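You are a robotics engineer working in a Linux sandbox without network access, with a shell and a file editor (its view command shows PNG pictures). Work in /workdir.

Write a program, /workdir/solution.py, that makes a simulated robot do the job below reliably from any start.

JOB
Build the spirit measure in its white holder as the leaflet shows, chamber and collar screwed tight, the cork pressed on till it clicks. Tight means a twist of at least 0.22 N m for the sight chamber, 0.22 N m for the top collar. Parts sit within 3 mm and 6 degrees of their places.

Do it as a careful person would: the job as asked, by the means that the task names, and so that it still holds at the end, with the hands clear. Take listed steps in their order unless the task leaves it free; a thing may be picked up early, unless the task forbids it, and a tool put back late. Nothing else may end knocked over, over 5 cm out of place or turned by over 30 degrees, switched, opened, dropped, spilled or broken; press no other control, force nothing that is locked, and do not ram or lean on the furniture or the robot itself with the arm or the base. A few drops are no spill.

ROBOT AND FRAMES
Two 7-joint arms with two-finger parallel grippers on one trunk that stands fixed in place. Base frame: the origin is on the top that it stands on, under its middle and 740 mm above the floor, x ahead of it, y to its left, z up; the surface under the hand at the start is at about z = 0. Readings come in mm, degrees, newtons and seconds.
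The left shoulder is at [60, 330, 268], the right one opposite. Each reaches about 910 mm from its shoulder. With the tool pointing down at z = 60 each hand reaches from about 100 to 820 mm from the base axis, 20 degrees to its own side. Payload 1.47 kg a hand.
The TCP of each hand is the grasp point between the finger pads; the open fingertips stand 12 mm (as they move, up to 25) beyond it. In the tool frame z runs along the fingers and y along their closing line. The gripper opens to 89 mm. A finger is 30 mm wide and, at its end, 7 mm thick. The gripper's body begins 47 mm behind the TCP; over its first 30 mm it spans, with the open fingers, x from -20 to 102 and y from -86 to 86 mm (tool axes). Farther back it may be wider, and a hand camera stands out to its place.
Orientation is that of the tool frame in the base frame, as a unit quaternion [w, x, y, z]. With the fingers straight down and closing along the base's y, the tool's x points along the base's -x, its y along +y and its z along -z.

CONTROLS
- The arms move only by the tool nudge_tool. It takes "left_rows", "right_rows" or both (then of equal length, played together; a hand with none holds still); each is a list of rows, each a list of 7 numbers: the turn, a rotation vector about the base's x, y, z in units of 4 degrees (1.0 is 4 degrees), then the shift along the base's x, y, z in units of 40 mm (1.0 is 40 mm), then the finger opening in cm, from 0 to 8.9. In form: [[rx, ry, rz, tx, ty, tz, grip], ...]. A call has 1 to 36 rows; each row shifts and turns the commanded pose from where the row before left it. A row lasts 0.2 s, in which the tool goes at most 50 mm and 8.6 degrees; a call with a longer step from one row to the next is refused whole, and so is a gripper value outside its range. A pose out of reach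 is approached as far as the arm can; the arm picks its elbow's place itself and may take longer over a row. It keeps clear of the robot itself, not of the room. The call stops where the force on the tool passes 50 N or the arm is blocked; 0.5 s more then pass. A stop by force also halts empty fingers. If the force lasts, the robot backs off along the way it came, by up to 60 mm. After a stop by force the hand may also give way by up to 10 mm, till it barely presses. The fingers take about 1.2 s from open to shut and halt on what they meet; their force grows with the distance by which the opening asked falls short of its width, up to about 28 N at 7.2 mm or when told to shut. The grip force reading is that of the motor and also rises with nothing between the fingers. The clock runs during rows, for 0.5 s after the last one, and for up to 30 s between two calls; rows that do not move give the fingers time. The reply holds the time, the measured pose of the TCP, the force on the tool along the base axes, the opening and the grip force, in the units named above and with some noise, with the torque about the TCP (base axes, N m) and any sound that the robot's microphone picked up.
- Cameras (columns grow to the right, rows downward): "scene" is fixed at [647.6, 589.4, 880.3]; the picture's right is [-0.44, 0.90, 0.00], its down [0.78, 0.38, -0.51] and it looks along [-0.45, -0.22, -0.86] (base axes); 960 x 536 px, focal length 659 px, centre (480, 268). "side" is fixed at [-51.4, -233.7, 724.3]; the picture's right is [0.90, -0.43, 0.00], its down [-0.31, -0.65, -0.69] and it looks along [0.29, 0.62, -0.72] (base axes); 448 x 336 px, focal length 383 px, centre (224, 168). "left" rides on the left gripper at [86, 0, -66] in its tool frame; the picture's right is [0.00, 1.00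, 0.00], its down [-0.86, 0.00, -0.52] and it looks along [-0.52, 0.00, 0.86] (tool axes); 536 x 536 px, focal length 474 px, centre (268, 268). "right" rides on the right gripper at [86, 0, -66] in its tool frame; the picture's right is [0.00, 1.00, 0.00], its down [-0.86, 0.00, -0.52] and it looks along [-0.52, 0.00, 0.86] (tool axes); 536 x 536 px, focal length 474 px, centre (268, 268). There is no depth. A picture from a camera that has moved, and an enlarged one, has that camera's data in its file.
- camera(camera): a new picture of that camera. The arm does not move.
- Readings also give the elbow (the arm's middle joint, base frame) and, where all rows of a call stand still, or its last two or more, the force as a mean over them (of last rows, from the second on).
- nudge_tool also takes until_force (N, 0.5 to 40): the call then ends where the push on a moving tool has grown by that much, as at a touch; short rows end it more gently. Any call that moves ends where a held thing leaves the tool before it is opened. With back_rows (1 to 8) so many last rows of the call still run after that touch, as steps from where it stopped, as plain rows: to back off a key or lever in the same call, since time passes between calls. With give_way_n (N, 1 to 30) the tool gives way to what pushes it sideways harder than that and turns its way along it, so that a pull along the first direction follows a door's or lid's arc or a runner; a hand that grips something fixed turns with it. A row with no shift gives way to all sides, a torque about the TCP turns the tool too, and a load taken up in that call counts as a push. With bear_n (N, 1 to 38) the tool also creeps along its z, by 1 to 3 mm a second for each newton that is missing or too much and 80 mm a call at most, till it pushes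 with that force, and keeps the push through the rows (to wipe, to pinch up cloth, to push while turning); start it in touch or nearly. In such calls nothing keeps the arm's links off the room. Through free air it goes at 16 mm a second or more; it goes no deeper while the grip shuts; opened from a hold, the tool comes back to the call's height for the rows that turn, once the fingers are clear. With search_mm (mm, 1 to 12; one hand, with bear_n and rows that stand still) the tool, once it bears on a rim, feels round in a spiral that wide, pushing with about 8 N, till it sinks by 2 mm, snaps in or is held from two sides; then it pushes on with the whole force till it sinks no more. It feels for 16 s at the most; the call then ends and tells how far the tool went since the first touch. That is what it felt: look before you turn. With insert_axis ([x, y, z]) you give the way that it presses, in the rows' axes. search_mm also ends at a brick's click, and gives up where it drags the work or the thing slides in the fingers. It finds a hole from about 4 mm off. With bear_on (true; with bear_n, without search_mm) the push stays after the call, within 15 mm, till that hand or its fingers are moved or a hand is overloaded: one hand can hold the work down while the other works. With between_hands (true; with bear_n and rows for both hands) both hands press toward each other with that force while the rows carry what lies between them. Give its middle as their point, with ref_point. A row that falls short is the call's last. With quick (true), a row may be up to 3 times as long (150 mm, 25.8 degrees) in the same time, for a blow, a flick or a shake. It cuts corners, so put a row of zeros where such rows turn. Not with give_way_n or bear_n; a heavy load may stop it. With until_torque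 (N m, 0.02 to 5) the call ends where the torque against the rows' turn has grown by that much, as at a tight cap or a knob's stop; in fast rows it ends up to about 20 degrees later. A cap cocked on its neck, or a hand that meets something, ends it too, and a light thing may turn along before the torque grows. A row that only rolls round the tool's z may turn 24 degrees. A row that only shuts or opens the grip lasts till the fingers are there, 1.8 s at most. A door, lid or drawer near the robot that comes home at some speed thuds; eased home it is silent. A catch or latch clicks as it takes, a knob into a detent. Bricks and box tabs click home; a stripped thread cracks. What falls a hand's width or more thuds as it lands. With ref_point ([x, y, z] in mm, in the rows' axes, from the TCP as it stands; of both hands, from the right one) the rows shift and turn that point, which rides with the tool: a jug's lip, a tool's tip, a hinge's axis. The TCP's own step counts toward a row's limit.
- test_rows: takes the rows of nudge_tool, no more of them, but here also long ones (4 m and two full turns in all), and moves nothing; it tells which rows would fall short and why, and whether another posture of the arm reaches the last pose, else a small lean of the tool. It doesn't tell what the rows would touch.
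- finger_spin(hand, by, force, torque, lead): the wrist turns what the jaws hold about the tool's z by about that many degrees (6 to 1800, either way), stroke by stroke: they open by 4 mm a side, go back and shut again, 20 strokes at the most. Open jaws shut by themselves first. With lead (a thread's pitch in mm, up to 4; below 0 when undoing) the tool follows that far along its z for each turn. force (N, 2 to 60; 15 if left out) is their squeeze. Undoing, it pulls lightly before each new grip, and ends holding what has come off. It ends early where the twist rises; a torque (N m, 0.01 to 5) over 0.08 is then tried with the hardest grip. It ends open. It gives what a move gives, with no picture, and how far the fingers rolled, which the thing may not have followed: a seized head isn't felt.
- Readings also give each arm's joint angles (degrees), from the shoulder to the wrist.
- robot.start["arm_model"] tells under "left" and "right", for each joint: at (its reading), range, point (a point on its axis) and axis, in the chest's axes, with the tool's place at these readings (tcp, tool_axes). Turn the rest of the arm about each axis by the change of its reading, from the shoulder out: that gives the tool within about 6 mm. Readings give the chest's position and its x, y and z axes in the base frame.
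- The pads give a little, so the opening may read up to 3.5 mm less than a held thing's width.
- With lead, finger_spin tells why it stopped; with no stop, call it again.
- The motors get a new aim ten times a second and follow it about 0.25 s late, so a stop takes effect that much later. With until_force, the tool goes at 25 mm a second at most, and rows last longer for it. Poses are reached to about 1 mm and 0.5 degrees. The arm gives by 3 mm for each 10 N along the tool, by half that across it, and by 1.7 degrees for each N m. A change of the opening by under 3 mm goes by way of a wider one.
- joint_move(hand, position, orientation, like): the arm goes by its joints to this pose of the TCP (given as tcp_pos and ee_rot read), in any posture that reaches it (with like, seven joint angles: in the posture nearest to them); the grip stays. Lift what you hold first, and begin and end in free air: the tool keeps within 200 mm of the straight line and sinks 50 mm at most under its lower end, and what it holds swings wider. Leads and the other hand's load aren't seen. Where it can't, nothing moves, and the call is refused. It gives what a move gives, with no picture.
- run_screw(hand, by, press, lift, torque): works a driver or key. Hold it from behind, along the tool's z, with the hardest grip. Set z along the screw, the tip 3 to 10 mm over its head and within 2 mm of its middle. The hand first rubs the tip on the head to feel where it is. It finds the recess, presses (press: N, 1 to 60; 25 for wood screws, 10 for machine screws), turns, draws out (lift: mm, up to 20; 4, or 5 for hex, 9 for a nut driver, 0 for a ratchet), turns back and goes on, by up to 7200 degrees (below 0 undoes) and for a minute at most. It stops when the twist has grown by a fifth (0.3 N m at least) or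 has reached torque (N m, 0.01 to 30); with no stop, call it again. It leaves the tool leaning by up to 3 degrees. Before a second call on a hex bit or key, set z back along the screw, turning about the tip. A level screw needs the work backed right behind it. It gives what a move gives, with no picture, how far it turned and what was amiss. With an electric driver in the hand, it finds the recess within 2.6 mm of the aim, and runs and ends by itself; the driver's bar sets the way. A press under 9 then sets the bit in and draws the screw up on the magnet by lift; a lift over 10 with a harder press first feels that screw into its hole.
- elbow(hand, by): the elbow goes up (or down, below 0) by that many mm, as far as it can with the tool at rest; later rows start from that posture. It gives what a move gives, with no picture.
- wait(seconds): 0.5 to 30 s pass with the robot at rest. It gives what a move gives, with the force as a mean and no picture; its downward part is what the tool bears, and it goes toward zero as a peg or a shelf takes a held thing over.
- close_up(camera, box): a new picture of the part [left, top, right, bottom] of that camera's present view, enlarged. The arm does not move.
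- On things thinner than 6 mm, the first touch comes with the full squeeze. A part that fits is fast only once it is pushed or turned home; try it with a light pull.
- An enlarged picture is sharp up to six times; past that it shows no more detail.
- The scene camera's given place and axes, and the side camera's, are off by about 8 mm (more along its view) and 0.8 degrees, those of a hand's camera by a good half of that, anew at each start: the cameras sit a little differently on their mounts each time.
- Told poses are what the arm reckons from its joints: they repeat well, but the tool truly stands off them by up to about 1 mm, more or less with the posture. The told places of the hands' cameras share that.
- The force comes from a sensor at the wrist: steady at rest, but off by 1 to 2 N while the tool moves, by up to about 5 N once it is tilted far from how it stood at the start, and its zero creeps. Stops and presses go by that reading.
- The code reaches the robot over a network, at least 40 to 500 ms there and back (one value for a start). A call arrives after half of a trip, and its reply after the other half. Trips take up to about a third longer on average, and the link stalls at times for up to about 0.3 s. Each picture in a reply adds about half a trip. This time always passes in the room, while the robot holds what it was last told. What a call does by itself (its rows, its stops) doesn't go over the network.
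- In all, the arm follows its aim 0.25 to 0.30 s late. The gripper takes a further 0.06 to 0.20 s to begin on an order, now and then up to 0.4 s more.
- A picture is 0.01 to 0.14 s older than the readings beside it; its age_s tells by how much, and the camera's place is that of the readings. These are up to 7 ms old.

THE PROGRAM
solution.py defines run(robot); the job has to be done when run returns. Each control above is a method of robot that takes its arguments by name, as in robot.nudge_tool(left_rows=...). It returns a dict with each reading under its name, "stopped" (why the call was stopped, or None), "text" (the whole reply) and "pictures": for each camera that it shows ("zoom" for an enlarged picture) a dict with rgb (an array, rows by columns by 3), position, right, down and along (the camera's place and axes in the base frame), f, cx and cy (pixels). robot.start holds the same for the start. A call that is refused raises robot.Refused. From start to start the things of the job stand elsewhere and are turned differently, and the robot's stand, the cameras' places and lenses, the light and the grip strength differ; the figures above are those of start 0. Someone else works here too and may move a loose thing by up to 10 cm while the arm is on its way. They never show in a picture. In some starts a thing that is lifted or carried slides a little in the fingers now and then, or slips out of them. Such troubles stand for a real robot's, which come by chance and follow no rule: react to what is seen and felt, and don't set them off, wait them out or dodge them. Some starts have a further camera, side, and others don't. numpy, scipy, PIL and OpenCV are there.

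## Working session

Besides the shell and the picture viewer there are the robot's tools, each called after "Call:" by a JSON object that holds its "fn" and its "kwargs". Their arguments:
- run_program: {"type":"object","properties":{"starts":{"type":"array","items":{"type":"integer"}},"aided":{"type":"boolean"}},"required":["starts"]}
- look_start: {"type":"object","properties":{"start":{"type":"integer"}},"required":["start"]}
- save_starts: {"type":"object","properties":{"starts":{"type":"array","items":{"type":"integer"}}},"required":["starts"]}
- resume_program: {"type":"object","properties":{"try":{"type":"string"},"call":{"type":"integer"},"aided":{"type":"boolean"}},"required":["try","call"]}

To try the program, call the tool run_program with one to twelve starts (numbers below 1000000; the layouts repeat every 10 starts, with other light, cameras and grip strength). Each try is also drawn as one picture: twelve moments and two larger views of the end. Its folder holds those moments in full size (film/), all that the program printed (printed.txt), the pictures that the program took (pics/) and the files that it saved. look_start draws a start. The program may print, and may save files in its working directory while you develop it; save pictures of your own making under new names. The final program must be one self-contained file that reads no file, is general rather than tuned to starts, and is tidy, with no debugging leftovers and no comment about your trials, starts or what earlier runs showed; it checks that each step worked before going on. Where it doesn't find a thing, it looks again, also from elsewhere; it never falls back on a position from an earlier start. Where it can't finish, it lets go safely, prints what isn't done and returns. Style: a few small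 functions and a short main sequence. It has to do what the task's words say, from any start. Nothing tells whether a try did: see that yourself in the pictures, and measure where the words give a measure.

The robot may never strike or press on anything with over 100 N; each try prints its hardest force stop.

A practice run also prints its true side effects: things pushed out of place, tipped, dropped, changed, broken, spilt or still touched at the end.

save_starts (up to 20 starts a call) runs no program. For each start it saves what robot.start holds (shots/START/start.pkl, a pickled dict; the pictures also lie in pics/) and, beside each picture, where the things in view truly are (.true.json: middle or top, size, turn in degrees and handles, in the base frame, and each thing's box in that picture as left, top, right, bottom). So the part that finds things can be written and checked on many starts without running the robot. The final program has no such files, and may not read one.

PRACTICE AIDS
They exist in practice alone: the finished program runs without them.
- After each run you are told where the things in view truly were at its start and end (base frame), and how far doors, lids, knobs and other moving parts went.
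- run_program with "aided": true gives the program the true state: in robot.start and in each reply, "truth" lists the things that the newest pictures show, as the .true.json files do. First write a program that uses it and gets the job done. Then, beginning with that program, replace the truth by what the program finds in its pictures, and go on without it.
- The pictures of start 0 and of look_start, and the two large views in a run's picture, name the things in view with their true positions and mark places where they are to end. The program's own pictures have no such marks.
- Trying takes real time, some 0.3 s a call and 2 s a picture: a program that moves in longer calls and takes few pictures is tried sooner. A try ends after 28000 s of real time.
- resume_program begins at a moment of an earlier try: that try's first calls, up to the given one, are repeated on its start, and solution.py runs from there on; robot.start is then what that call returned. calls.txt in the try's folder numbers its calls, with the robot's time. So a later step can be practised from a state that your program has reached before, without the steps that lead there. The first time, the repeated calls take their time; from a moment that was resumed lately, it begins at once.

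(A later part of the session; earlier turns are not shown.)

```bash
cd /workdir && cat src/e_hand.py src/f_eye.py src/g_find.py
```

```text
class Hand:
    """One arm's moves. While the hand holds a part, that part's pose follows the tool."""

    def __init__(self, robot, side, room):
        self.robot, self.side, self.room, self.arm = robot, side, room, Arm(robot.start, side)
        self.held, self.grip, self.heard = None, 89., ''
        self.note(robot.start)
        self.aim = self.p, self.R

    def stands(self, p, R):
        if self.held:
            self.held.p, self.held.R = p + R @ self.R.T @ (self.held.p - self.p), R @ self.R.T @ self.held.R
        self.p, self.R = p, R

    def note(self, reply):
        def reading(name):
            return np.array(reply[f'{self.side}_{name}'], float)
        self.stands(reading('tcp_pos'), Rot.from_quat(np.roll(reading('ee_rot'), -1)).as_matrix())
        self.q, self.gap = reading('joint angles'), float(reading('finger_gap'))
        self.heard += str(reply.get('heard') or '')
        return reply

    def call(self, control, **args):
        return self.note(getattr(self.robot, control)(**args))

    def rows(self, p, R, pace):
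        shift, roll = p - self.aim[0], Rot.from_matrix(R @ self.aim[1].T).as_rotvec(degrees=True)
        n = int(np.clip(np.ceil(max(norm(shift) / pace, norm(roll) / 6)), 1, 36))
        return {self.side + '_rows': [[*(roll / n / 4).tolist(), *(shift / n / 40).tolist(), self.grip / 10]] * n}

    def glide(self, p, R=None, pace=25., **options):
        """Moves in a straight line by pace mm a row; tells whether it got there without a stop."""
        R = self.aim[1] if R is None else R
        reply = self.call('nudge_tool', **self.rows(p, R, pace), **options)
        arrived = not reply['stopped'] and norm(self.p - p) < 4
        self.aim = (p, R) if arrived else (self.p, self.R)
        return arrived

    def reaches(self, p, R):
        return 'short' not in self.robot.test_rows(**self.rows(p, R, 25))['text']

    def jaws(self, opening):
        if opening != self.grip:
            self.grip = float(np.clip(opening, 0, 89))
            self.glide(self.aim[0])

    def spare(self, q):
        """The least distance from the room of the forearm, the gripper and what it holds, for each posture."""
        _, elbow, wrist, p, R = self.arm.frames(q)
        S = gripper(self.gap)
        if self.held:
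            rims = self.held.shape.rims
            S = np.vstack([S, np.pad((self.held.world(rims[::len(rims) // 60 + 1]) - self.p) @ self.R, ((0, 0), (0, 1)))])
        links = np.stack([wrist, (2 * wrist + elbow) / 3, (wrist + 2 * elbow) / 3, elbow], 1)
        P = np.concatenate([p[:, None] + S[:, :3] @ R.transpose(0, 2, 1), links], 1)
        gaps = np.minimum(self.room.gap(P, self.held), P[..., 2] - 65) - np.r_[S[:, 3], 70, 55, 60, 70]
        return np.minimum(gaps.min(1), self.arm.own_gap(q) + 25)

    def raised(self, q, by):
        p, R = self.arm.frames(q)[3:]
        high = self.arm.postures(p + by * retreat(R), R)
        return high[np.argmin(self.arm.strain(high) + np.abs(high - q).sum(1) / 30)] if by and len(high) else q

    def route(self, goal):
        """Postures to pass on the way to goal, no higher than the room demands."""
        for a, b in sorted(product((0, 40, 90, 150, 230), repeat=2), key=sum):
            stops = self.raised(self.q, a), self.raised(goal, b), goal
            if self.spare(np.linspace(*stops[:2], 40)).min() > 14:
                return [stop for stop, go in zip(stops, (a, True, b)) if go]
        raise Trouble('no clear way for the arm')

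    def travel(self, goal, p, R):
        """Goes by the joints to the tool pose p, R in the posture goal."""
        for stop in self.route(goal):
            legs = int(np.max(np.abs(stop - self.q) / [50, 40, 50, 40, 50, 50, 120])) + 1
            for q in np.linspace(self.q, stop, legs + 1)[1:]:
                pose = (p, R) if np.allclose(q, goal) else self.arm.frames(q)[3:]
                try:
                    reply = self.call('joint_move', hand=self.side, position=pose[0].tolist(), like=q.tolist(),
                                      orientation=np.roll(Rot.from_matrix(pose[1]).as_quat(), 1).tolist())
                except self.robot.Refused as why:
                    raise Trouble(f'the arm would not go: {why}')
                self.aim = (self.p, self.R) if reply['stopped'] else pose
                if reply['stopped']:
                    raise Trouble(f"the arm was stopped: {reply['stopped']}")

    def rank(self, poses, costs, rise, target):
        """Sorts tool poses, to be entered from rise mm away, by cost, room and ease; gives (index, posture to enter from)."""
        S, ranked = gripper(self.gap), []
        P = np.array([[p + k * rise * retreat(R) + S[:, :3] @ R.T for k in (0, .12, .3, .6, 1)] for p, R in poses])
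        room = (self.room.gap(P, target) - S[:, 3]).min((1, 2))
        room = np.minimum(room, (P[..., 2] - S[:, 3] + 10 * (S[:, 3] < 8)).min((1, 2)))
        for i in np.flatnonzero(room > 1):
            p, R = poses[i]
            low, high = self.arm.postures(p, R), self.arm.postures(p + rise * retreat(R), R)
            low, high = (q[self.arm.own_gap(q) > 0] for q in (low, high))
            if len(low) and len(high):
                cost = (self.arm.strain(low) + np.abs(high[:, None] - low).sum(2) / 80).min(1)
                cost += self.arm.strain(high) + np.abs(high - self.q).sum(1) / 400 + costs[i] + 8 * short(room[i], 14)
                ranked.append((cost.min(), i, high[cost.argmin()]))
        return [entry[1:] for entry in sorted(ranked, key=lambda entry: entry[0])]

    def go(self, poses, costs=None, rise=0., target=None):
        """Travels to rise mm above the best of these tool poses that the arm can enter; gives its index."""
        costs = np.zeros(len(poses)) if costs is None else costs
        for i, q in self.rank(poses, costs, rise, target)[:8]:
            p, R = poses[i]
            try:
                self.travel(q, p + rise * retreat(R), R)
            except Trouble:
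                continue
            if not rise or self.reaches(p, R):
                return i
        raise Trouble('the arm cannot get there')


# ---------------------------------------------------------------- the hand camera

CAMERA_AT = np.array([85.8, 0, -65.8])
CAMERA_AXES = np.array([[0, 1, 0], [-.8566, 0, -.516], [-.516, 0, .8566]]).T


def sample(image, U):
    """Reads an image at the pixels U (rows by columns by 2)."""
    return cv2.remap(image, U.astype(np.float32), None, cv2.INTER_LINEAR, borderMode=cv2.BORDER_REPLICATE)


def unhidden(P, eye, solids):
    """Which points can be seen from eye past these solids."""
    rays = P[:, None] + unit(eye - P)[:, None] * np.r_[.5:8:.5, 8:100:1.5][:, None]
    seen = np.ones(len(P), bool)
    for solid in solids:
        near = seen & (norm(np.cross(solid.middle - P, unit(eye - P)), axis=1) < solid.shape.size / 2)
        if not solid.shape.clear:
            seen[near] = ~solid.shape.inside(solid.local(rays[near])).any(1)
    return seen


class View:
    """A picture of the hand camera. Its mount is that camera's shift and turn from the told place."""

    def __init__(self, picture, hand, mount):
        self.rgb, self.f, self.centre = picture['rgb'], picture['f'], np.array([picture['cx'], picture['cy']]) - .5
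        self.axes = Rot.from_matrix(np.transpose([picture['right'], picture['down'], picture['along']])).as_matrix()
        self.at, self.mount = np.array(picture['position'], float), mount
        R = Rot.from_matrix(self.axes @ CAMERA_AXES.T).as_matrix()
        hand.stands(self.at - R @ CAMERA_AT, R)
        y, z = hand.gap / 2, tip(hand.gap)
        finger = [[(-15, y, z - 39), (15, y + 7.5, z)], [(-9, y + 3, z - 62), (9, y + 16, z - 12)]]
        self.fingers = [Thing('finger', Shape(boxes=np.multiply(finger, [1, k, 1])), R=hand.R, p=hand.p) for k in (1, -1)]
        self.shades = cv2.GaussianBlur(np.log(self.rgb.astype(np.float32) + 25), (0, 0), 1.1)
        self.slopes = [cv2.Sobel(self.shades, -1, *order, scale=1 / 8) for order in ((1, 0), (0, 1))]

    @property
    def eye(self):
        return self.at + self.axes @ self.mount[:3]

    def project(self, P, change=np.zeros(6)):
        v = ((P - self.at) @ self.axes - self.mount[:3] - change[:3]) @ spin(self.mount[3:] + change[3:])
        return v[..., :2] / np.maximum(v[..., 2:], 1) * self.f + self.centre

    def shows(self, U):
        return np.all((U > 2) & (U < np.array(self.rgb.shape[1::-1]) - 3), -1)

    def outline(self, things, others, pace):
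        """The edge points of things that should show here, and the edges' normals in the picture."""
        edges = [thing.shape.edges(thing.local(self.eye), pace) for thing in things]
        P = np.vstack([thing.world(points) for thing, (points, _) in zip(things, edges)])
        T = np.vstack([tangents @ thing.R.T for thing, (_, tangents) in zip(things, edges)])
        U = self.project(P)
        along = self.project(P + T) - U
        keep = self.shows(U) & (norm(along, axis=1) > .3 * np.median(norm(along, axis=1)))
        keep[keep] = unhidden(P[keep], self.eye, [*things, *others, *self.fingers])
        return P[keep], unit(along[keep])[:, ::-1] * [1, -1]

    def crossings(self, U, N, reach):
        """Offsets and strengths of the clearest picture edges met along the normals N within reach pixels of U."""
        steps = np.arange(-reach, reach + .1, .5)
        gx, gy = (sample(slope, U[:, None] + steps[:, None] * N[:, None]) for slope in self.slopes)
        nx, ny = N.T[..., None, None]
        e = np.maximum(((gx * nx + gy * ny) ** 2 - 2 * (gy * nx - gx * ny) ** 2).sum(2), 0) + 1e-9
        peaks = (e == ndimage.maximum_filter1d(e, 5)) * e / (e + .012 ** 2) * np.sqrt(e / ndimage.maximum_filter1d(e, 17))
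        best = np.argsort(-peaks, 1)[:, :7]
        return steps[best], np.take_along_axis(peaks, best, 1)


def settle(J, offsets, strengths, spread, now, tries):
    """The change of parameters that lays most model points on picture edges, and how well each point then lies."""
    prior = 1 / np.maximum(spread, 1e-4) ** 2
    steps = np.random.default_rng(0).normal(size=(tries, len(spread))) * spread * (np.arange(tries) > 0)[:, None]
    for blur in np.geomspace(max(np.abs(offsets).max() / 6, 2.5), 1.3, 14):
        pull = strengths * np.exp(-.5 * ((offsets - (steps @ J.T)[..., None]) / blur) ** 2)
        weight = 1 / (pull.sum(2) + .15) / 9
        H = (J.T * (pull.sum(2) * weight)[:, None]) @ J + np.diag(prior)
        steps = np.linalg.solve(H, (((pull * offsets).sum(2) * weight) @ J - prior * now)[..., None])[..., 0]
    lie = pull.max(2)
    best = np.argmax(lie.mean(1) - .004 * ((steps + now) ** 2 * prior).sum(1))
    return steps[best], lie[best]


def fit(things, views, spread, others=(), axes=np.eye(3), loose=np.zeros(6)):
    """Shifts and turns things as one till their edges lie on those in the views; gives the share that was matched.

    spread says how far they may be off along and about the given axes, loose the same of the camera's mount.
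    """
    def moved(P, x):
        return (P - pivot) @ (axes @ spin(x[3:6]) @ axes.T).T + pivot + axes @ x[:3]
    spread, total, lie = np.r_[spread, loose], np.zeros(12), [0]
    for reach, tries in ((50, 40), (14, 1), (6, 1)):
        pivot, rows = things[0].world(np.mean(things[0].hold) * UP), []
        for view in views:
            P, N = view.outline(things, others, max(.7, max(thing.shape.size for thing in things) / 60))
            if len(P) > 20:
                U = view.project(P)
                J = np.transpose([np.sum((view.project(moved(P, x), x[6:]) - U) * N, 1) * 100 for x in np.eye(12) / 100])
                rows.append((J, *view.crossings(U, N, min(reach, 6 + int(2.5 * norm(J * spread, axis=1).max())))))
        if not rows:
            return 0.
        x, lie = settle(*map(np.vstack, zip(*rows)), spread, total, tries)
        total += x
        views[0].mount += x[6:]
        for thing in things:
            thing.p, thing.R = moved(thing.p, x), axes @ spin(x[3:6]) @ axes.T @ thing.R
    return float(np.mean(lie))


class Eye:
    """Takes the hand camera's pictures."""

    def __init__(self, hand):
        self.hand, self.mount = hand, np.zeros(6)
        self.lens = hand.robot.start['pictures'][hand.side]

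    def wide(self):
        return View(self.hand.robot.camera(camera=self.hand.side)['pictures'][self.hand.side], self.hand, self.mount)

    def close(self, P, size):
        """A picture enlarged on what lies within size mm around P."""
        v = (P - self.hand.p - self.hand.R @ CAMERA_AT) @ self.hand.R @ CAMERA_AXES - self.mount[:3]
        half = np.clip(self.lens['f'] * size / 2 / v[2], 45, self.lens['cx'])
        middle = np.clip(self.lens['cx'] + self.lens['f'] * v[:2] / v[2], half, 2 * self.lens['cx'] - half)
        reply = self.hand.robot.close_up(camera=self.hand.side, box=np.r_[middle - half, middle + half].astype(int).tolist())
        return View(reply['pictures']['zoom'], self.hand, self.mount)

    def facing(self, P, R, distance):
        """The tool pose with axes R that has P straight ahead of the camera."""
        return P - R @ (CAMERA_AT + distance * CAMERA_AXES[:, 2]), R

# ---------------------------------------------------------------- finding things on the table

TINTS = np.array([[1 / 3, 1 / 3, 1 / 3], [1, 0, -1], [-.5, 1, -.5]], np.float32).T  # lightness, redness, greenness


class Overview:
    """A wide view from above, sorted into bare table, colours against the table's, and edges by direction."""

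    def __init__(self, view, table):
        self.view, self.tint = view, view.shades @ TINTS - table
        smooth, (gx, gy) = cv2.GaussianBlur(self.tint, (0, 0), 1.2), view.slopes
        alike = (norm(smooth[..., 1:], axis=2) < .04) & ((gx ** 2 + gy ** 2).mean(2) < .016 ** 2)
        self.tint[..., 0] -= np.median(smooth[alike, 0]) if alike.sum() > 20000 else 0
        patches = ndimage.label(alike & (np.abs(self.tint[..., 0] + .12) < .48))[0]
        self.bare = (np.bincount(patches.ravel()) > 6000)[patches] & (patches > 0)
        self.open = np.ones(alike.shape, np.uint8)
        for finger in view.fingers:
            cv2.fillConvexPoly(self.open, cv2.convexHull(view.project(finger.world(finger.shape.rims)).astype(np.int32)), 0)
        self.open = cv2.erode(self.open, np.ones((15, 15)), borderValue=0) > 0
        ridges = []
        for nx, ny, _ in turn(2, np.arange(0, 180, 15))[..., 1].astype(np.float32):
            e = np.maximum(((gx * nx + gy * ny) ** 2 - 2 * (gy * nx - gx * ny) ** 2).sum(2), 0) + 1e-9
            ridges.append(cv2.GaussianBlur(e / (e + .03 ** 2) * np.sqrt(e / cv2.dilate(e, np.ones((5, 5)))), (0, 0), 1))
        self.ridges = (ridges - cv2.GaussianBlur(np.mean(ridges, 0), (0, 0), 4)) * self.open

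    def pixels(self, spots, P=np.zeros((1, 3))):
        """Flat indices of the pixels that show the points P about each of the spots."""
        view, side = self.view, len(self.open)
        axes = view.axes @ spin(view.mount[3:])
        x, y, z = np.float32((spots - view.eye) @ axes).T[..., None] + np.float32(P @ axes).T[:, None]
        column, row = (np.clip(k * (view.f / z) + side / 2, 0, side - 1).astype(np.int32) for k in (x, y))
        return row * side + column


class Survey:
    """Charts of the table made from several overviews, and a search for things in them."""

    def __init__(self, views, base):
        near = CELLS[np.abs(norm(CELLS - base * [1, 1, 0] - [20, 0, 0], axis=2) - 110) < 20]
        shades = [sample(view.shades, view.project(near)[None])[0, view.shows(view.project(near))] for view in views]
        self.views = [Overview(view, np.median(np.vstack(shades) @ TINTS, 0)) for view in views]
        self.chart()

    def chart(self):
        self.bare, mat, wood = np.zeros((3, *CELLS.shape[:2]), bool)
        for view in self.views:
            at = view.pixels(CELLS.reshape(-1, 3)).reshape(mat.shape)
            seen, (light, red, green) = view.open.take(at), view.tint.reshape(-1, 3).T.take(at, 1)
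            self.bare |= seen & view.bare.take(at)
            mat |= seen & (green > .25) & (red < .2)
            wood |= seen & (red > .4) & (light > -.35)
        self.mat, self.wood = (ndimage.binary_opening(ndimage.binary_closing(k, iterations=5), iterations=14) for k in (mat, wood))

    def showing(self, spots, P):
        """Each view, the spots that it shows, and its pixels of the points P about them."""
        for view in self.views:
            seen = view.open.take(view.pixels(spots, P.mean(0)[None]))[:, 0]
            yield view, seen, view.pixels(spots[seen], P)

    def colours(self, spots, P):
        """Mean lightness, redness and greenness at the points P about each spot, and the spread of the lightness."""
        total, count = np.zeros((len(spots), 4)), np.full((len(spots), 1), .001)
        for view, seen, at in self.showing(spots, P):
            tint = view.tint.reshape(-1, 3).take(at, 0)
            total[seen] += np.c_[tint.mean(1), tint[..., 0].std(1)]
            count[seen] += 1
        return total / count

    def off_colour(self, thing, spots, P):
        allowed = [.16, .04, .02, .06] + np.array([0, .15, .08, 0]) * abs(thing.tint[1]) + np.array([0, 0, 0, .2]) * thing.tint[3]
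        return norm((self.colours(spots, P) - thing.tint) / allowed, axis=1)

    def edginess(self, spots, P, T):
        total, count = np.zeros(len(spots)), np.full(len(spots), .4)
        for view, seen, at in self.showing(spots, P):
            way = np.round(heading((T @ view.view.axes).T) / 15).astype(np.int32) % 12
            total[seen] += view.ridges.take(at + way * view.open.size).mean(1)
            count[seen] += 1
        return total / count

    def search(self, thing, others):
        """The places where a thing seems to be, best first, each with its likeliest poses there."""
        shape, level, spots, found = thing.shape, self.bare | self.mat | self.wood, ~self.bare, []
        for other in others:
            level |= footprint(other, 6)
            spots &= ~footprint(other, 4) | (other.base is None)
        spots = CELLS[spots & (distance_to(level) < shape.size / 2)]
        around = level[cell(spots[:, None] + (shape.size / 2 + 8) * turn(2, np.arange(0, 360, 15))[..., 0])].mean(1)
        _, _, P, T, bulk, _ = next(attitudes(thing))
        rough = self.edginess(spots, P, T) + .2 * around - .01 * self.off_colour(thing, spots, bulk) ** 2
        rough -= self.bare[cell(spots[:, None] + bulk / 2)].mean(1)
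        keep = np.argsort(-rough)[:2000]
        spots, around = spots[keep], around[keep]
        for tilt, R, P, T, bulk, foot in attitudes(thing):
            score = self.edginess(spots, P, T) + .2 * around - .3 * self.bare[cell(spots[:, None] + bulk)].mean(1)
            score -= .01 * self.off_colour(thing, spots, bulk) ** 2 + .03 * (tilt > 0)
            for _ in range(4):
                spot = spots[score.argmax()]
                found.append((score.max(), spot, spot + foot, R))
                score[norm(spots - spot, axis=1) < 20] = -9
        return gather(found)


def attitudes(thing):
    """For each way that a thing can rest: its edges, their directions, its bulk and its foot, about the spot under its middle."""
    shape, round_ = thing.shape, not len(thing.shape.boxes)
    for tilt in thing.tilts:
        for roll, height in product(range(0, 360, 360 if round_ or not tilt else 90), (STUB, 0) if thing.fixing == 'rubber' else (0,)):
            model = Thing('', shape, R=turn(1, tilt) @ turn(2, roll), p=np.zeros(3))
            model.p = UP * (height - model.floor) - model.middle * [1, 1, 0]
            eye = np.array([1., 0, 480])
            P, T = shape.edges(model.local(eye), 1)
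            P, T = model.world(P), T @ model.R.T
            keep = np.random.default_rng(0).permutation(np.flatnonzero(np.abs(T[:, 2]) < .7))[:600]
            keep = keep[unhidden(P[keep], eye, [model])][:int(shape.size / 2) + 45]
            ways = 24 if tilt % 180 else 1 if round_ else int(shape.size / 2)
            for Q in turn(2, np.linspace(0, 360, ways, endpoint=False)):
                yield tilt, Q @ model.R, P[keep] @ Q.T, T[keep] @ Q.T, model.world(shape.cloud[:40]) @ Q.T, Q @ model.p


def gather(found):
    """Groups scored poses by place, and keeps at each place a few whose axes point different ways."""
    places = []
    for score, spot, p, R in sorted(found, key=lambda entry: -entry[0]):
        poses = next((poses for at, _, poses in places if norm(at - spot) < 20), None)
        if poses is None:
            places.append((spot, score, [(p, R)]))
        elif len(poses) < 3 and all(R[:, 2] @ other[:, 2] < .8 for _, other in poses):
            poses.append((p, R))
    return places
```

```bash
cd /workdir && cat src/h_look.py src/i_grip.py src/j_build.py
```

```text
def overviews(eye, offset):
    """Wide views from two arcs about the arm's base."""
    views = []
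    for radius, bearing in ((250, 78), (440, 52), (250, 26), (440, 17), (440, -18), (250, -26), (440, -53), (250, -78)):
        spot = eye.hand.arm.shoulder * [1, 1, 0] + turn(2, bearing + offset)[:, 0] * (radius + 3 * abs(offset))
        try:
            eye.hand.go([eye.facing(spot, tool(yaw, -28), 480) for yaw in range(0, 360, 30)])
        except Trouble:
            continue
        views.append(eye.wide())
    if len(views) < 3:
        raise Trouble('the table cannot be looked over')
    return views


def look_round(eye, thing, distances):
    """Close views of a thing, each from another side."""
    views, ways = [], np.array(list(product(range(0, 360, 30), (0, -20, 20))))
    costs = np.abs(ways[:, 1]) / 12
    for distance in distances:
        poses = [eye.facing(thing.middle, tool(*way), distance) for way in ways]
        sights = thing.middle + np.linspace(.2, 1, 12)[:, None, None] * [p + R @ CAMERA_AT - thing.middle for p, R in poses]
        chosen = eye.hand.go(poses, costs + 5 * short(np.maximum(eye.hand.room.gap(sights, thing).min(0), 0), 20))
        views.append(eye.close(thing.middle, thing.shape.size + 22))
        costs = costs + 40 * short(np.abs((ways[:, 0] - ways[chosen, 0] + 180) % 360 - 180), 100)
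    return views


def best_fit(thing, poses, views, others, spread, **options):
    """Fits a thing from each pose and each of its look-alike rolls, and leaves it at the best; gives the match."""
    tried = []
    for p, R in poses:
        for roll in thing.shape.rolls:
            thing.p, thing.R = p, R @ turn(2, roll)
            tried.append((fit([thing], views, spread, others, thing.R, **options), thing.p, thing.R))
        match, thing.p, thing.R = max(tried, key=lambda entry: entry[0])
        if match > SURE:
            break
    return fit([thing], views, np.divide(spread, 2), others, thing.R, **options)


def freedom(part, shift, rise, tilt):
    """A spread for fitting a part along its own axes."""
    return [shift, shift, rise, tilt, tilt, {1: 0, 3: 30, 4: 4}[len(part.shape.rolls)]]


def upright(part):
    """The least turn that stands a part upright."""
    return Rot.align_vectors([UP], [part.R[:, 2]])[0].as_matrix()


def rest(part):
    """Takes a part that is nearly upright, or nearly on the table, the holder's plate or a stub, to be so."""
    if lean(part.R) < 3:
        part.R = upright(part) @ part.R
    levels = np.array([0, 6, STUB]) - part.floor
    part.p = part.p + UP * levels[np.abs(levels) < 2.5].sum()


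def inspect(eye, part, poses, others):
    """Looks at a part from two sides, where it is thought to be in one of these poses; gives the match."""
    part.p, part.R = poses[0]
    match = best_fit(part, poses, look_round(eye, part, (210, 210)), others, freedom(part, 3, 3, 5))
    rest(part)
    return match


def find_holder(eye, holder, survey):
    """Finds the holder, and on it how the camera truly sits on the hand."""
    for _, _, poses in survey.search(holder, [])[:3]:
        holder.p, holder.R = poses[0]
        views = look_round(eye, holder, (210, 260, 210, 260)) + [overview.view for overview in survey.views]
        if best_fit(holder, poses, views, [], [3, 3, 0, 0, 0, 3], loose=[3, 3, 5, .4, .4, .4]) > LIKELY:
            return survey.chart()
        eye.mount[:], holder.p = 0, None
    raise Trouble('the holder was not found')


def find_part(eye, part, survey, others, hunches):
    """Finds a part by the survey or at a hunch (a pose), unless the survey shows it where it was."""
    places, found = [poses for _, _, poses in survey.search(part, others)[:4]], [(LIKELY, None, part.R)]
    if part.p is not None and not hunches:
        if any(norm(p - part.p) < 4 for poses in places[:2] for p, _ in poses):
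            return
    for poses in [[pose] for pose in hunches] + places:
        try:
            found.append((inspect(eye, part, poses, others), part.p, part.R))
        except Trouble:
            continue
        if found[-1][0] > SURE:
            break
    _, part.p, part.R = max(found, key=lambda entry: entry[0])


# ---------------------------------------------------------------- taking and putting

def grasp(part, R):
    """The pose for gripping a part with the tool axes R, as far down on it as its hold and its support allow."""
    z, axis = tip(part.width), part.R[:, 2]
    corners = np.array([[11, 0, z - 4], [-11, 0, z - 4]]) @ R.T
    p = part.p - R @ [9 * np.clip(-3 * R[2, 0], -1, 1), 0, z - 10]
    start = part.hold[0] if lean(part.R) < 45 else max(0, np.mean(part.hold) - 20)
    p = p + axis * (start + 5.5 - ((p + corners - part.p) @ axis).min())
    return p + UP * max(0, max(part.floor + min(start, 0) + 5.5, 4.3) - (p + corners)[:, 2].min()), R


def grips(part):
    """Tool axes that can take a part, with the angles at which they meet its axis."""
    yaws = heading(part.R[:, 2]) + np.arange(0, 360, 15) if lean(part.R) > 1 else np.arange(0, 360, 15)
    ways = [(upright(part).T @ tool(yaw, pitch), pitch) for yaw, pitch in product(yaws, (0, 10, 20, 30, -10, -20, -30, -44, -58))]
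    return [(R, pitch) for R, pitch in ways if abs(R[2, 1]) < .2 and lean(R) > 118]


def check_grip(eye, part, view=None):
    """Measures how the part sits in the fingers."""
    hand, view = eye.hand, view or eye.close(part.middle, part.shape.size + 16)
    if part.fixing == 'rubber':
        axis = part.R[:, 2]
        across = unit(np.cross(hand.R[:, 1], axis))
        part.R, part.squash[1] = np.c_[across, np.cross(axis, across), axis], hand.gap / 38.9
    elif hand.gap < part.width - part.squeeze + 1:
        raise Trouble(f'the {part.name} is not in the fingers')
    pose, tried = (part.p, part.R), []
    for spread in ([1.2, .4, 1.5, .5, 3, 0], [4, .5, 6, 1, 14, 0]):
        part.p, part.R = pose
        fit([part], [view], spread, axes=hand.R)
        tried.append((fit([part], [view], freedom(part, .3, .3, .5), axes=part.R), part.p, part.R))
        if tried[0][0] > SURE:
            break
    match, part.p, part.R = max(tried, key=lambda entry: entry[0])
    if match < LIKELY:
        raise Trouble(f'the {part.name} is not seen in the fingers')


def pick(eye, part):
    """Takes a part up; tells whether it is held along its axis."""
    hand, ways = eye.hand, grips(part)
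    hand.jaws(part.width + 15)
    costs = [bool(pitch) * 5 + abs(pitch) / 20 for _, pitch in ways]
    R, pitch = ways[hand.go([grasp(part, R) for R, _ in ways], costs, 85, part)]
    p, _ = grasp(part, R)
    way_in = retreat(R) / retreat(R)[2] * (part.top + 28 - p[2])
    hand.glide(p + way_in, R, 5, until_force=5)
    view = eye.close(part.middle, part.shape.size + 18)
    if fit([part], [view], [1.5, 1.5, .4, 0, 0, 2], hand.room.known(part)) < LIKELY:
        raise Trouble(f'the {part.name} is no longer where it was')
    p, _ = grasp(part, R)
    hand.glide(p + way_in - 4 * retreat(R), R)
    if not hand.glide(p, R, 3, until_force=4) and norm(hand.p - p) > 3:
        raise Trouble(f'something is in the way of the fingers at the {part.name}')
    hand.jaws(part.width - part.squeeze)
    part.p, hand.held = part.p - R[:, 1] * ((part.p - hand.p) @ R[:, 1]), part
    hand.glide(hand.aim[0] + UP * 14, pace=4)
    hand.glide(hand.aim[0] + retreat(R) * 70, pace=15)
    check_grip(eye, part)
    return not pitch


def onto(hand, foot, yaw=0):
    """The tool pose that has the held part upright with its foot there, turned by yaw."""
    Q = turn(2, yaw) @ upright(hand.held)
    return foot + Q @ (hand.p - hand.held.p), Q @ hand.R


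def lower(hand, z, force=4):
    """Lowers the held part till its foot is at the height z or it meets something; gives how far it fell short."""
    for slack, pace in ((14, 4), (0, 1)):
        drop = hand.held.p[2] - z - slack
        if drop > 1 and not hand.glide(hand.aim[0] - UP * drop, pace=pace, until_force=force):
            break
    return hand.held.p[2] - z


def release(hand):
    part, hand.held = hand.held, None
    part.squash[1] = 1
    hand.jaws(part.width + 15)


def rise(hand, by=75):
    hand.glide(hand.aim[0] + retreat(hand.R) * by, pace=15)


def set_down(eye):
    """Stands the held part upright on a free spot, where it can be taken from straight above."""
    hand, part, room = eye.hand, eye.hand.held, eye.hand.room
    taken = np.any([~room.bare] + [footprint(thing, 4) for thing in room.known(part)], 0)
    reach = norm(CELLS - hand.arm.shoulder * [1, 1, 0], axis=2)
    ease = np.minimum(distance_to(taken), 65) - 200 * np.maximum(0, np.abs(reach - 310) / 200 - .3) - norm(CELLS - part.p, axis=2) / 40
    spot = CELLS[np.unravel_index(ease.argmax(), ease.shape)]
    hand.go([onto(hand, spot, yaw) for yaw in range(0, 360, 15)], rise=50, target=part)
    check_grip(eye, part)
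    hand.glide(*onto(hand, spot + UP * 14), pace=8)
    lower(hand, -1, 3)
    release(hand)
    rise(hand)
    rest(part)


# ---------------------------------------------------------------- building

def seat_pose(part):
    """Where a part belongs, given where its base stands."""
    base = part.base
    R = base.R if base.base is None else upright(base) @ base.R
    return base.world(UP * (part.seat - base.seat)), R


def misfit(part):
    """How far a part is beside its seat and above it, and how much it leans."""
    off = part.p - seat_pose(part)[0]
    return norm(off[:2]), off[2], lean(part.R)


def seated(part):
    beside, above, tilt = misfit(part)
    return beside < 2.5 and abs(above) < 1.8 and tilt < 5


def sight_base(eye, part, view, built):
    """Fits what the part goes onto, along with what is fast on that; gives the place where the two first meet."""
    base, loose = part.base, [thing for thing in built if thing.name in ('spring', 'plunger')]
    group = [base] if base in loose or not built else [thing for thing in built if thing not in loose]
    others = [thing for thing in eye.hand.room.known() if thing not in group]
    for thing in group:
        thing.p = thing.p - UP * (base.p[2] - base.seat) * (thing is not base)
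    base.p = base.p * [1, 1, 0] + UP * base.seat
    if fit(group, [view], [.8, .8, .5, .3, .3, .5], others) < LIKELY - .07:
        raise Trouble(f'the {base.name} is not as it was left')
    return base.world(UP * base.shape.height)


def line_up(eye, part, built):
    """Brings the held part just over its base, by a picture that shows both."""
    hand = eye.hand
    mouth = part.base.world(UP * part.base.shape.height)
    for look in (True, False):
        yaw = 0 if built else heading(part.base.R[:, 0]) - heading(part.R[:, 0])
        hand.glide(*onto(hand, mouth + UP * (8 if look else 4), yaw), pace=4, until_force=4)
        if look:
            view = eye.close((part.middle + mouth) / 2, part.shape.size + 36)
            check_grip(eye, part, view)
            mouth = sight_base(eye, part, view, built)
    return mouth


def ease_down(eye, part, mouth):
    """Lowers a seal over its spigot. Where its rim catches it tips, and is then shifted towards its high side."""
    hand, seat = eye.hand, seat_pose(part)[0][2]
    for z in (mouth[2] - 3, mouth[2] - 5.5, seat + 6):
        hand.glide(*onto(hand, mouth * [1, 1, 0] + UP * z), pace=1)
        check_grip(eye, part)
        if lean(part.R) > 3:
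            mouth = mouth - unit(part.R[:, 2] * [1, 1, 0]) * min(lean(part.R) / 10, .8)


def put_on(eye, part, built):
    """Carries the held part to the measure and sets it on."""
    hand = eye.hand
    top = max(thing.top for thing in [part.base, *built])
    over = part.base.p * [1, 1, 0] + UP * (top + 8)
    yaws = range(0, 360, 15) if built else [heading(part.base.R[:, 0]) - heading(part.R[:, 0])]
    hand.go([onto(hand, over, yaw) for yaw in yaws], rise=22, target=part)
    check_grip(eye, part)
    for _ in range(3):
        mouth = line_up(eye, part, built)
        if part.fixing == 'rubber':
            return ease_down(eye, part, mouth)
        lower(hand, seat_pose(part)[0][2] - 2, 9 if part.fixing == 'click' else 4)
        if part.p[2] < mouth[2] - 3:
            return
    raise Trouble(f'the {part.name} does not go onto the {part.base.name}')


def screw(eye, part, way=1):
    """Turns a part till it is tight, or back."""
    hand = eye.hand
    for _ in range(4):
        reply = hand.call('finger_spin', hand=hand.side, by=1260 * way, force=15, torque=TIGHT, lead=3 * way)
        hand.aim, hand.grip = (hand.p, hand.R), hand.gap
        if reply['stopped'] or way < 0:
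            return 'rose to the torque' in str(reply['stopped'])
    return False


def press(eye, part):
    """Pushes a part home with the fingertips, one of them on its highest side."""
    hand = eye.hand
    hand.jaws(2 * part.shape.outline[:, 0].min() + (.4 if part.fixing == 'rubber' else -6))
    home = seat_pose(part)[0] + UP * (part.shape.height + tip(hand.gap))
    yaws = heading(part.R[:, 2]) + np.arange(90, 450, 180 if lean(part.R) > 4 else 30)
    hand.go([(home + UP * 34, tool(yaw)) for yaw in yaws], rise=30, target=part)
    hand.glide(home + UP * (part.top - part.seat - part.shape.height + 4), pace=4, until_force=4)
    hand.glide(home - UP * 5, pace=1, until_force=14)
    rise(hand)


def measure(eye, part, poses):
    """Finds how a part sits on the measure; from further sides if one picture leaves doubt."""
    others = eye.hand.room.known(part)
    view = eye.close(poses[0][0] + UP * part.shape.height / 2, part.shape.size + 30)
    if best_fit(part, poses, [view], others, freedom(part, .8, 1.5, 2)) < SURE or not seated(part):
        poses = [(part.p, part.R), *poses]
        part.p, part.R = poses[-1]
        if best_fit(part, poses, look_round(eye, part, (190, 190)), others, freedom(part, 2, 4, 8)) < LIKELY:
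            raise Trouble(f'the {part.name} is not seen on the measure')


def fix(eye, part):
    """Screws or presses home a part that has been set on, and checks how it sits."""
    hand, done = eye.hand, part.fixing != 'click' or 'snap' in eye.hand.heard
    if part.fixing == 'thread':
        part.p, part.R = seat_pose(part)[0] * [1, 1, 0] + UP * part.p[2], upright(part) @ part.R
        hand.glide(*grasp(part, tool(heading(-hand.R[:, 0]))), pace=3)
        done = screw(eye, part)
    rise(hand)
    measure(eye, part, [seat_pose(part), (part.p, part.R)])
    for _ in range(2):
        if part.fixing in ('rubber', 'click') and misfit(part)[0] < 6 and not (done and seated(part)):
            press(eye, part)
            measure(eye, part, [seat_pose(part), (part.p, part.R)])
            done = part.fixing != 'click' or 'snap' in hand.heard
    if not (done and seated(part)):
        raise Trouble(f'the {part.name} is not home')


def add(eye, part, built):
    for _ in range(3):
        if pick(eye, part):
            eye.hand.heard = ''
            put_on(eye, part, built)
            release(eye.hand)
            return fix(eye, part)
        set_down(eye)
    raise Trouble(f'the {part.name} cannot be taken from above')


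def locate(eye, holder, parts, built, attempt):
    """Looks the table over, and finds the holder and the parts that are not built in."""
    room, missing = eye.hand.room, parts[len(built):]
    eye.hand.jaws(89)
    survey = Survey(overviews(eye, (0, 12, -12)[attempt % 3]), eye.hand.arm.shoulder)
    room.chart(survey.bare | survey.mat)
    if holder.p is None:
        find_holder(eye, holder, survey)
    others = [holder, *built]
    for part in sorted(missing, key=lambda part: -abs(part.tint[1]) - part.shape.size / 1000):
        find_part(eye, part, survey, others, [(part.p, part.R)] if part is missing[0] and part.p is not None else [])
        others += [part] * (part.p is not None)
    room.bare = survey.bare
    room.chart(survey.bare | survey.mat)
    if missing[0].p is None:
        raise Trouble(f'the {missing[0].name} was not found')


def let_go(eye):
    """Puts down whatever the hand may still hold, and lifts the hand clear."""
    hand = eye.hand
    if hand.held:
        rise(hand, 40)
        try:
            check_grip(eye, hand.held)
            set_down(eye)
        except Trouble:
            hand.held = None
    rise(hand, 40)


def run(robot):
    holder, built = make_holder(), []
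    parts = make_parts(holder)
    room = Room([holder, *parts])
    eye = Eye(Hand(robot, 'left', room))
    Hand(robot, 'right', room).go([(np.array([330., -520, 400]), tool(yaw)) for yaw in (90, 120, 150, 180)])
    for attempt in range(8):
        try:
            locate(eye, holder, parts, built, attempt)
            for part in parts[len(built):]:
                add(eye, part, built)
                built.append(part)
            break
        except Trouble as why:
            print('Setback:', why)
            let_go(eye)
    rise(eye.hand, 60)
    if built != parts:
        print('Not done:', ', '.join(part.name for part in parts[len(built):]))
```

```bash
cd /workdir && cat src/x_dev.py; ls runs | tail -8; ls runs/020*
```

```text
# ---- development only
import pickle, time, sys, traceback
np.set_printoptions(precision=1,suppress=True,linewidth=250)
_f=open('log.txt','w'); _T0=time.time(); DEV=dict(n=0,calls=0,truth=[],t=0,fits=[],depth=0,eye=None)
def log(*a): print(*a,file=_f,flush=True)
NAMES={'valve body':'valve body','spring':'valve spring','plunger':'plunger','lower seal':'chamber seal','upper seal':'chamber seal','sight chamber':'sight chamber','top collar':'top collar','size ring':'size ring','cork':'bottle cork'}
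class Spy:
    def __init__(s,r): s._r=r; s.start=r.start; s.Refused=r.Refused
    def __getattr__(s,k):
        def f(**a):
            DEV['calls']+=1
            try: r=getattr(s._r,k)(**a)
            except s._r.Refused as e: log('    REFUSED',k,np.round(a.get('like',0)),e); raise
            if r.get('truth') and r.get('pictures'): DEV['truth']=r['truth']
            if k=='test_rows' and 'short' in r['text']: log('    test_rows',r['text'][:200])
            if 'left_tcp_pos' in r and k!='test_rows':
                DEV['t']=r['t']; h=a.get('hand') or ('right' if 'right_rows' in a else 'left'); R=Rot.from_quat(np.roll(r[h+'_ee_rot'],-1)).as_matrix()
                log(f"    #{DEV['calls']} {r['t']:.0f}s {k[:5]} {a.get('until_force','')} p={np.array(r[h+'_tcp_pos'])} lean={180-lean(R):.0f} yaw={heading(-R[:,0]):.0f} gap={r[h+'_finger_gap']} g={r[h+'_gripper_force']} F={np.array(r[h+'_contact_force'])}",('q=%s'%np.round(r[h+'_joint angles']).astype(int)+(' OFF %s'%np.round(a['like']) if np.abs(np.subtract(a['like'],r[h+'_joint angles'])).max()>20 else '') if k=='joint_move' else ''),(r['stopped'] or '')[:90],r.get('heard') or '',r.get('fingers rolled') or '')
            return r
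        return f
def draw(view,things,others,tag):
    im=(255*(view.rgb/255.)**.75).astype(np.uint8).copy()
    P,N=view.outline(things,others,1.2)
    for q in view.project(P): cv2.circle(im,tuple(np.round(q*16).astype(int)),12,(0,255,0),-1,cv2.LINE_AA,4)
    im=im[::-1,::-1,::-1].copy(); cv2.putText(im,tag,(3,28),0,.5,(0,255,255),1)
    DEV['n']+=1; cv2.imwrite(f"v{DEV['n']:03d}.jpg",im,[1,80])
def tell(tag,m,things,views,others,p0):
    t=things[0]; tr=[x for x in DEV['truth'] if x['name']==NAMES.get(t.name)]; s=''
    if tr:
        c=t.world((t.shape.rims.max(0)+t.shape.rims.min(0))/2); x=min(tr,key=lambda x:norm(c-x['centre'])); s=f"ERR={c-x['centre']} tilt={x['tilt']}"
    log(f"  FIT {tag} {t.name} v{DEV['n']+1} m={m:.2f} p={t.p} d={t.p-p0} lean={lean(t.R):.1f} yaw={heading(t.R[:,0]):.0f}",s)
    for v in views[:4]: draw(v,things,others,f'{tag} {t.name} {m:.2f}')
_fit=fit
def fit(things,views,spread,others=(),*a,**k):
    p0=things[0].p.copy(); m=_fit(things,views,spread,others,*a,**k); who=sys._getframe(1).f_code.co_name
    if who=='best_fit': DEV['fits'].append(round(m,2))
    elif who!='check_grip' or spread[0]<1: tell(who,m,things,views,others,p0)
    return m
_best=best_fit
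def best_fit(thing,poses,views,others,*a,**k):
    DEV['fits']=[]; m=_best(thing,poses,views,others,*a,**k); tell(sys._getframe(1).f_code.co_name+str(DEV['fits']).replace(' ',''),m,[thing],views,others,poses[0][0])
    if thing.name=='holder': log('  MOUNT',np.round(views[0].mount*100)); pickle.dump([dict(rgb=v.rgb,f=v.f,centre=v.centre,axes=v.axes,at=v.at,mount=v.mount,fing=[(f.shape.boxes,f.R,f.p) for f in v.fingers]) for v in views]+[(thing.p,thing.R),DEV['truth']],open('cal.pkl','wb'))
    return m
_search=Survey.search
def search(s,thing,others):
    r=_search(s,thing,others); log('  SEARCH',thing.name,[(round(float(p[1]),2),*p[0][:2].astype(int).tolist(),int(lean(p[2][0][1]))) for p in r[:4]]); return r
Survey.search=search
def traced(name):
    f=globals()[name]
    def g(*a,**k):
        part=next((x.name for x in a if isinstance(x,Thing)),'')
        log(f"{name.upper()} {part} call {DEV['calls']} t={DEV['t']:.0f} real={time.time()-_T0:.0f}")
        if name in('add','locate'):
            e=a[0]; pickle.dump(dict(things=[(t.p,t.R) for t in e.hand.room.things],inland=np.float16(e.hand.room.inland),bare=e.hand.room.bare,grip=e.hand.grip,aim=e.hand.aim,mount=e.mount,built=len(a[2] if name=='add' else a[3]),start={k:v for k,v in e.hand.robot.start.items() if k in('arm_model','pictures','chest position')}),open(f"state_{DEV['calls']}.pkl",'wb'))
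        try: r=f(*a,**k)
        except Trouble as e: log(f'  TROUBLE in {name}: {e}'); raise
        if name=='locate': room=a[0].hand.room; cv2.imwrite(f"chart_{DEV['calls']}.png",np.clip(128-room.inland*4,0,255).astype(np.uint8)[::-1,::-1])
        return r
    globals()[name]=g
for _n in 'locate add pick set_down put_on fix press screw let_go'.split(): traced(_n)
_run=run
def run(robot):
    try: _run(Spy(robot))
    except Exception: log(traceback.format_exc()); raise
    log(f"END t={DEV['t']:.0f} real={time.time()-_T0:.0f} calls={DEV['calls']}"); print(f"t={DEV['t']:.0f} real={time.time()-_T0:.0f} calls={DEV['calls']}")
018_start3
018_start4
018_start5
018_start6
018_start7
018_start8
018_start9
020_start0
cal.pkl
calls.txt
chart_84.png
film
film.png
log.txt
pics
printed.txt
solution.py
state_129.pkl
state_153.pkl
state_177.pkl
state_2.pkl
state_203.pkl
state_247.pkl
state_275.pkl
state_327.pkl
state_352.pkl
state_84.pkl
v001.jpg
v002.jpg
v003.jpg
v004.jpg
v005.jpg
v006.jpg
v007.jpg
v008.jpg
v009.jpg
v010.jpg
v011.jpg
v012.jpg
v013.jpg
v014.jpg
v015.jpg
v016.jpg
v017.jpg
v018.jpg
v019.jpg
v020.jpg
v021.jpg
v022.jpg
v023.jpg
v024.jpg
v025.jpg
v026.jpg
v027.jpg
v028.jpg
v029.jpg
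v030.jpg
v031.jpg
v032.jpg
v033.jpg
v034.jpg
v035.jpg
v036.jpg
v037.jpg
v038.jpg
v039.jpg
v040.jpg
v041.jpg
v042.jpg
v043.jpg
v044.jpg
v045.jpg
v046.jpg
v047.jpg
v048.jpg
v049.jpg
v050.jpg
v051.jpg
v052.jpg
v053.jpg
v054.jpg
v055.jpg
v056.jpg
v057.jpg
v058.jpg
v059.jpg
v060.jpg
v061.jpg
v062.jpg
v063.jpg
v064.jpg
v065.jpg
v066.jpg
v067.jpg
v068.jpg
v069.jpg
v070.jpg
v071.jpg
v072.jpg
v073.jpg
v074.jpg
v075.jpg
v076.jpg
v077.jpg
v078.jpg
v079.jpg
v080.jpg
v081.jpg
v082.jpg
v083.jpg
v084.jpg
v085.jpg
v086.jpg
v087.jpg
v088.jpg
v089.jpg
v090.jpg
v091.jpg
v092.jpg
v093.jpg
v094.jpg
v095.jpg
v096.jpg
v097.jpg
```

```bash
cd /workdir && awk '/^ADD top collar/,/^ADD size ring/' runs/020_start0/log.txt | cut -c1-230; cat runs/020_start0/printed.txt
```

```text
ADD top collar call 275 t=492 real=372
PICK top collar call 275 t=492 real=372
    #276 494s nudge  p=[309.1 341.5 200. ] lean=10 yaw=120 gap=54.4 g=0.1 F=[-0.3 -0.3 -0.4]    
    #277 495s joint  p=[241.8 165.4 151.2] lean=9 yaw=73 gap=54.4 g=0.0 F=[-0.3  0.5  0.1] q=[ 26 -39  10 162  16  62 -83]   
    #278 496s joint  p=[105.7  84.3 114. ] lean=20 yaw=30 gap=54.4 g=0.0 F=[-0.4  1.3 -0.3] q=[  54  -39   13  171   37   52 -110]   
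    #280 499s nudge 5 p=[100.5  81.3  81.9] lean=20 yaw=30 gap=54.4 g=0.1 F=[-0.6  0.9  0. ]    
  FIT pick top collar v72 m=0.77 p=[95.7 79.2  0.2] d=[-0.1  0.3  0.2] lean=0.0 yaw=-0 ERR=[-1.3  0.2  0.2] tilt=0
    #282 500s nudge  p=[99.8 81.7 78.3] lean=20 yaw=30 gap=54.4 g=0.1 F=[-0.6  0.8 -0.5]    
    #283 504s nudge 4 p=[93.  76.2 28.4] lean=20 yaw=30 gap=54.4 g=0.0 F=[-0.8  0.8  0. ]    
    #284 506s nudge  p=[93.1 75.9 28.6] lean=20 yaw=30 gap=40.0 g=27.1 F=[-0.9  0.9  0.1]    
    #285 508s nudge  p=[93.  76.6 43. ] lean=20 yaw=30 gap=40.0 g=27.0 F=[-0.7  1.  -0.3]    
    #286 509s nudge  p=[103.6  82.8 112.1] lean=20 yaw=30 gap=40.0 g=27.7 F=[-0.8  1.1 -0.7]    
  FIT check_grip top collar v73 m=0.73 p=[106.6  85.4  84.1] d=[ 0.  0. -0.] lean=0.4 yaw=0 ERR=[-1.6  0.2  1.1] tilt=0
SET_DOWN  call 287 t=509 real=384
    #288 512s joint  p=[235.1 142.7 116.9] lean=20 yaw=15 gap=40.0 g=27.6 F=[-0.7  0.9 -0.2] q=[  31  -22    4  158   20   60 -142]   
    #289 513s joint  p=[228.6 140.5  77.9] lean=20 yaw=15 gap=40.0 g=27.0 F=[-0.6  0.7 -0.2] q=[  33  -16    4  161   22   51 -145]   
  FIT check_grip top collar v74 m=0.73 p=[231.9 142.   49.5] d=[-0. -0. -0.] lean=0.2 yaw=-15 ERR=[-1.1 -0.   0.5] tilt=0
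    #292 515s nudge  p=[220.  138.4  42.7] lean=20 yaw=15 gap=40.0 g=27.4 F=[-0.8  0.9 -0.1]    
    #293 516s nudge 3 p=[219.5 138.2  41.6] lean=20 yaw=15 gap=40.0 g=27.3 F=[-0.8  0.6  0. ]    
    #294 520s nudge 3 p=[220.  138.4  28.9] lean=20 yaw=15 gap=40.0 g=27.4 F=[-0.8  0.5  0.3]  stopped in row 15 (left hand): the force on the tool changed by as much as was asked; the   
    #295 521s nudge  p=[220.1 138.3  28.8] lean=20 yaw=15 gap=54.8 g=0.0 F=[-0.7  0.6  0. ]    
    #296 523s nudge  p=[231.9 142.4 102.7] lean=20 yaw=15 gap=54.8 g=0.1 F=[-1.1  0.9  0.2]    
PICK top collar call 296 t=523 real=394
    #297 525s joint  p=[239.1 144.2 142.1] lean=20 yaw=15 gap=54.8 g=0.1 F=[-0.8  0.8  0.1] q=[  31  -25    2  155   18   65 -141]   
    #298 526s joint  p=[224.7 139.9 112. ] lean=0 yaw=-15 gap=54.8 g=0.1 F=[ 0.3 -0.7  0. ] q=[  48  -35    1  169    0   47 -146]   
    #300 528s nudge 5 p=[224.4 140.5  82.3] lean=0 yaw=-15 gap=54.8 g=0.0 F=[ 0.   0.3 -0.1]    
  FIT pick top collar v75 m=0.72 p=[223.6 139.4   0.1] d=[-1.  -0.5  0.1] lean=0.0 yaw=-15 ERR=[-1.4  0.4  0.1] tilt=0
    #302 529s nudge  p=[223.8 139.6  78.5] lean=0 yaw=-15 gap=54.8 g=0.1 F=[-0.2 -0.1  0. ]    
    #303 534s nudge 4 p=[224.1 139.3  27.7] lean=0 yaw=-15 gap=54.8 g=0.0 F=[-0.4  0.   0.2]    
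    #304 536s nudge  p=[224.  139.3  27.7] lean=0 yaw=-15 gap=39.2 g=27.7 F=[-0.4  0.   0. ]    
    #305 537s nudge  p=[223.4 139.8  41.7] lean=0 yaw=-15 gap=39.2 g=27.4 F=[ 0.1 -0.3 -0.4]    
    #306 539s nudge  p=[224.  139.  112.3] lean=0 yaw=-15 gap=39.2 g=27.3 F=[ 0.  -0.7 -0.5]    
  FIT check_grip top collar v76 m=0.80 p=[223.4 139.   85. ] d=[ 0.  0. -0.] lean=0.1 yaw=-15 ERR=[-0.6  0.   1. ] tilt=0
PUT_ON top collar call 307 t=539 real=405
    #308 541s joint  p=[291.8 234.6 144.1] lean=0 yaw=15 gap=39.2 g=27.5 F=[-0.2  0.2 -0.4] q=[  22  -40    0  166    0   55 -143]   
    #309 542s joint  p=[303.6 350.1 177.2] lean=0 yaw=45 gap=39.2 g=27.6 F=[-0.1 -0.3 -1. ] q=[  -3  -45   -2  162   -1   63 -139]   
  FIT check_grip top collar v77 m=0.78 p=[302.9 350.  149.9] d=[-0. -0.  0.] lean=0.2 yaw=45 ERR=[-1.   0.1 -0.1] tilt=0
    #312 545s nudge 4 p=[303.8 349.8 155.2] lean=0 yaw=45 gap=39.2 g=27.9 F=[-0.2 -0.5  0.2]    
  FIT check_grip top collar v78 m=0.77 p=[302.7 350.  128. ] d=[ 0.  0. -0.] lean=0.3 yaw=45 ERR=[-1.4 -0.1  0. ] tilt=0
  FIT sight_base valve body v79 m=0.55 p=[303.7 350.1   6. ] d=[ 0.1  1.6 -0.1] lean=0.5 yaw=0 ERR=[-0.9 -0.1 -0. ] tilt=0
    #314 546s nudge 4 p=[303.7 349.7 151.5] lean=0 yaw=45 gap=39.2 g=27.6 F=[ 0.1 -0.5  0. ]    
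    #315 548s nudge 4 p=[303.7 349.9 146.3] lean=0 yaw=45 gap=39.2 g=26.8 F=[ 0.1 -0.7 -0.4]    
    #316 549s nudge 4 p=[303.7 349.9 144.6] lean=0 yaw=45 gap=39.2 g=27.2 F=[ 0.  -0.5  0.2]  stopped in row 4 (left hand): the force on the tool changed by as much as was asked; the c  
    #317 550s nudge 4 p=[303.4 349.8 154.6] lean=0 yaw=45 gap=39.2 g=27.7 F=[ 0.9  0.  -2.3]    
  FIT check_grip top collar v80 m=0.76 p=[302.4 349.7 127.6] d=[-0. -0.  0.] lean=0.1 yaw=45 ERR=[-1.6 -0.2  0.6] tilt=0
  FIT sight_base valve body v81 m=0.44 p=[304.5 350.7   7.2] d=[0.8 0.5 1.1] lean=0.3 yaw=1 ERR=[-0.2  1.6 -8.7] tilt=0
    #319 552s nudge 4 p=[303.1 350.5 152.5] lean=0 yaw=45 gap=39.2 g=27.0 F=[ 0.8 -0.3 -1.1]    
    #320 553s nudge 4 p=[303.3 350.4 148.3] lean=0 yaw=45 gap=39.2 g=27.2 F=[ 0.6 -0.4 -1.3]    
    #321 555s nudge 4 p=[304.2 350.9 144.8] lean=0 yaw=45 gap=39.2 g=27.5 F=[-0.1 -0.8  0.3]  stopped in row 7 (left hand): the force on the tool changed by as much as was asked; the c  
    #322 557s nudge  p=[303.1 350.3 144.8] lean=0 yaw=45 gap=54.4 g=0.0 F=[ 0.1 -0.3 -0.1]    
FIX top collar call 322 t=557 real=429
    #323 558s nudge  p=[302.9 351.3 144.8] lean=0 yaw=45 gap=54.4 g=0.0 F=[-0.1 -0.4  0. ]    
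SCREW top collar call 323 t=558 real=430
    #324 622s finge  p=[304.5 350.  137. ] lean=1 yaw=-26 gap=58.4 g=0.1 F=[ 0.  -0.5 -0.4]    970.0
    #325 647s finge  p=[304.8 351.1 136.1] lean=0 yaw=85 gap=58.8 g=0.1 F=[-0.1 -0.5 -0.4]  the twist at the wrist rose to the torque asked for  110.0
    #326 649s nudge  p=[304.5 350.7 211.1] lean=0 yaw=85 gap=58.8 g=0.1 F=[-0.1 -0.5 -0.4]    
  FIT measure[0.73,0.73] top collar v82 m=0.73 p=[303.8 350.2 108.3] d=[-0.2 -1.3 -0.8] lean=0.6 yaw=1 ERR=[-1.3 -0.   0.3] tilt=0
ADD size ring call 327 t=649 real=524
t=757 real=610 calls=400
```

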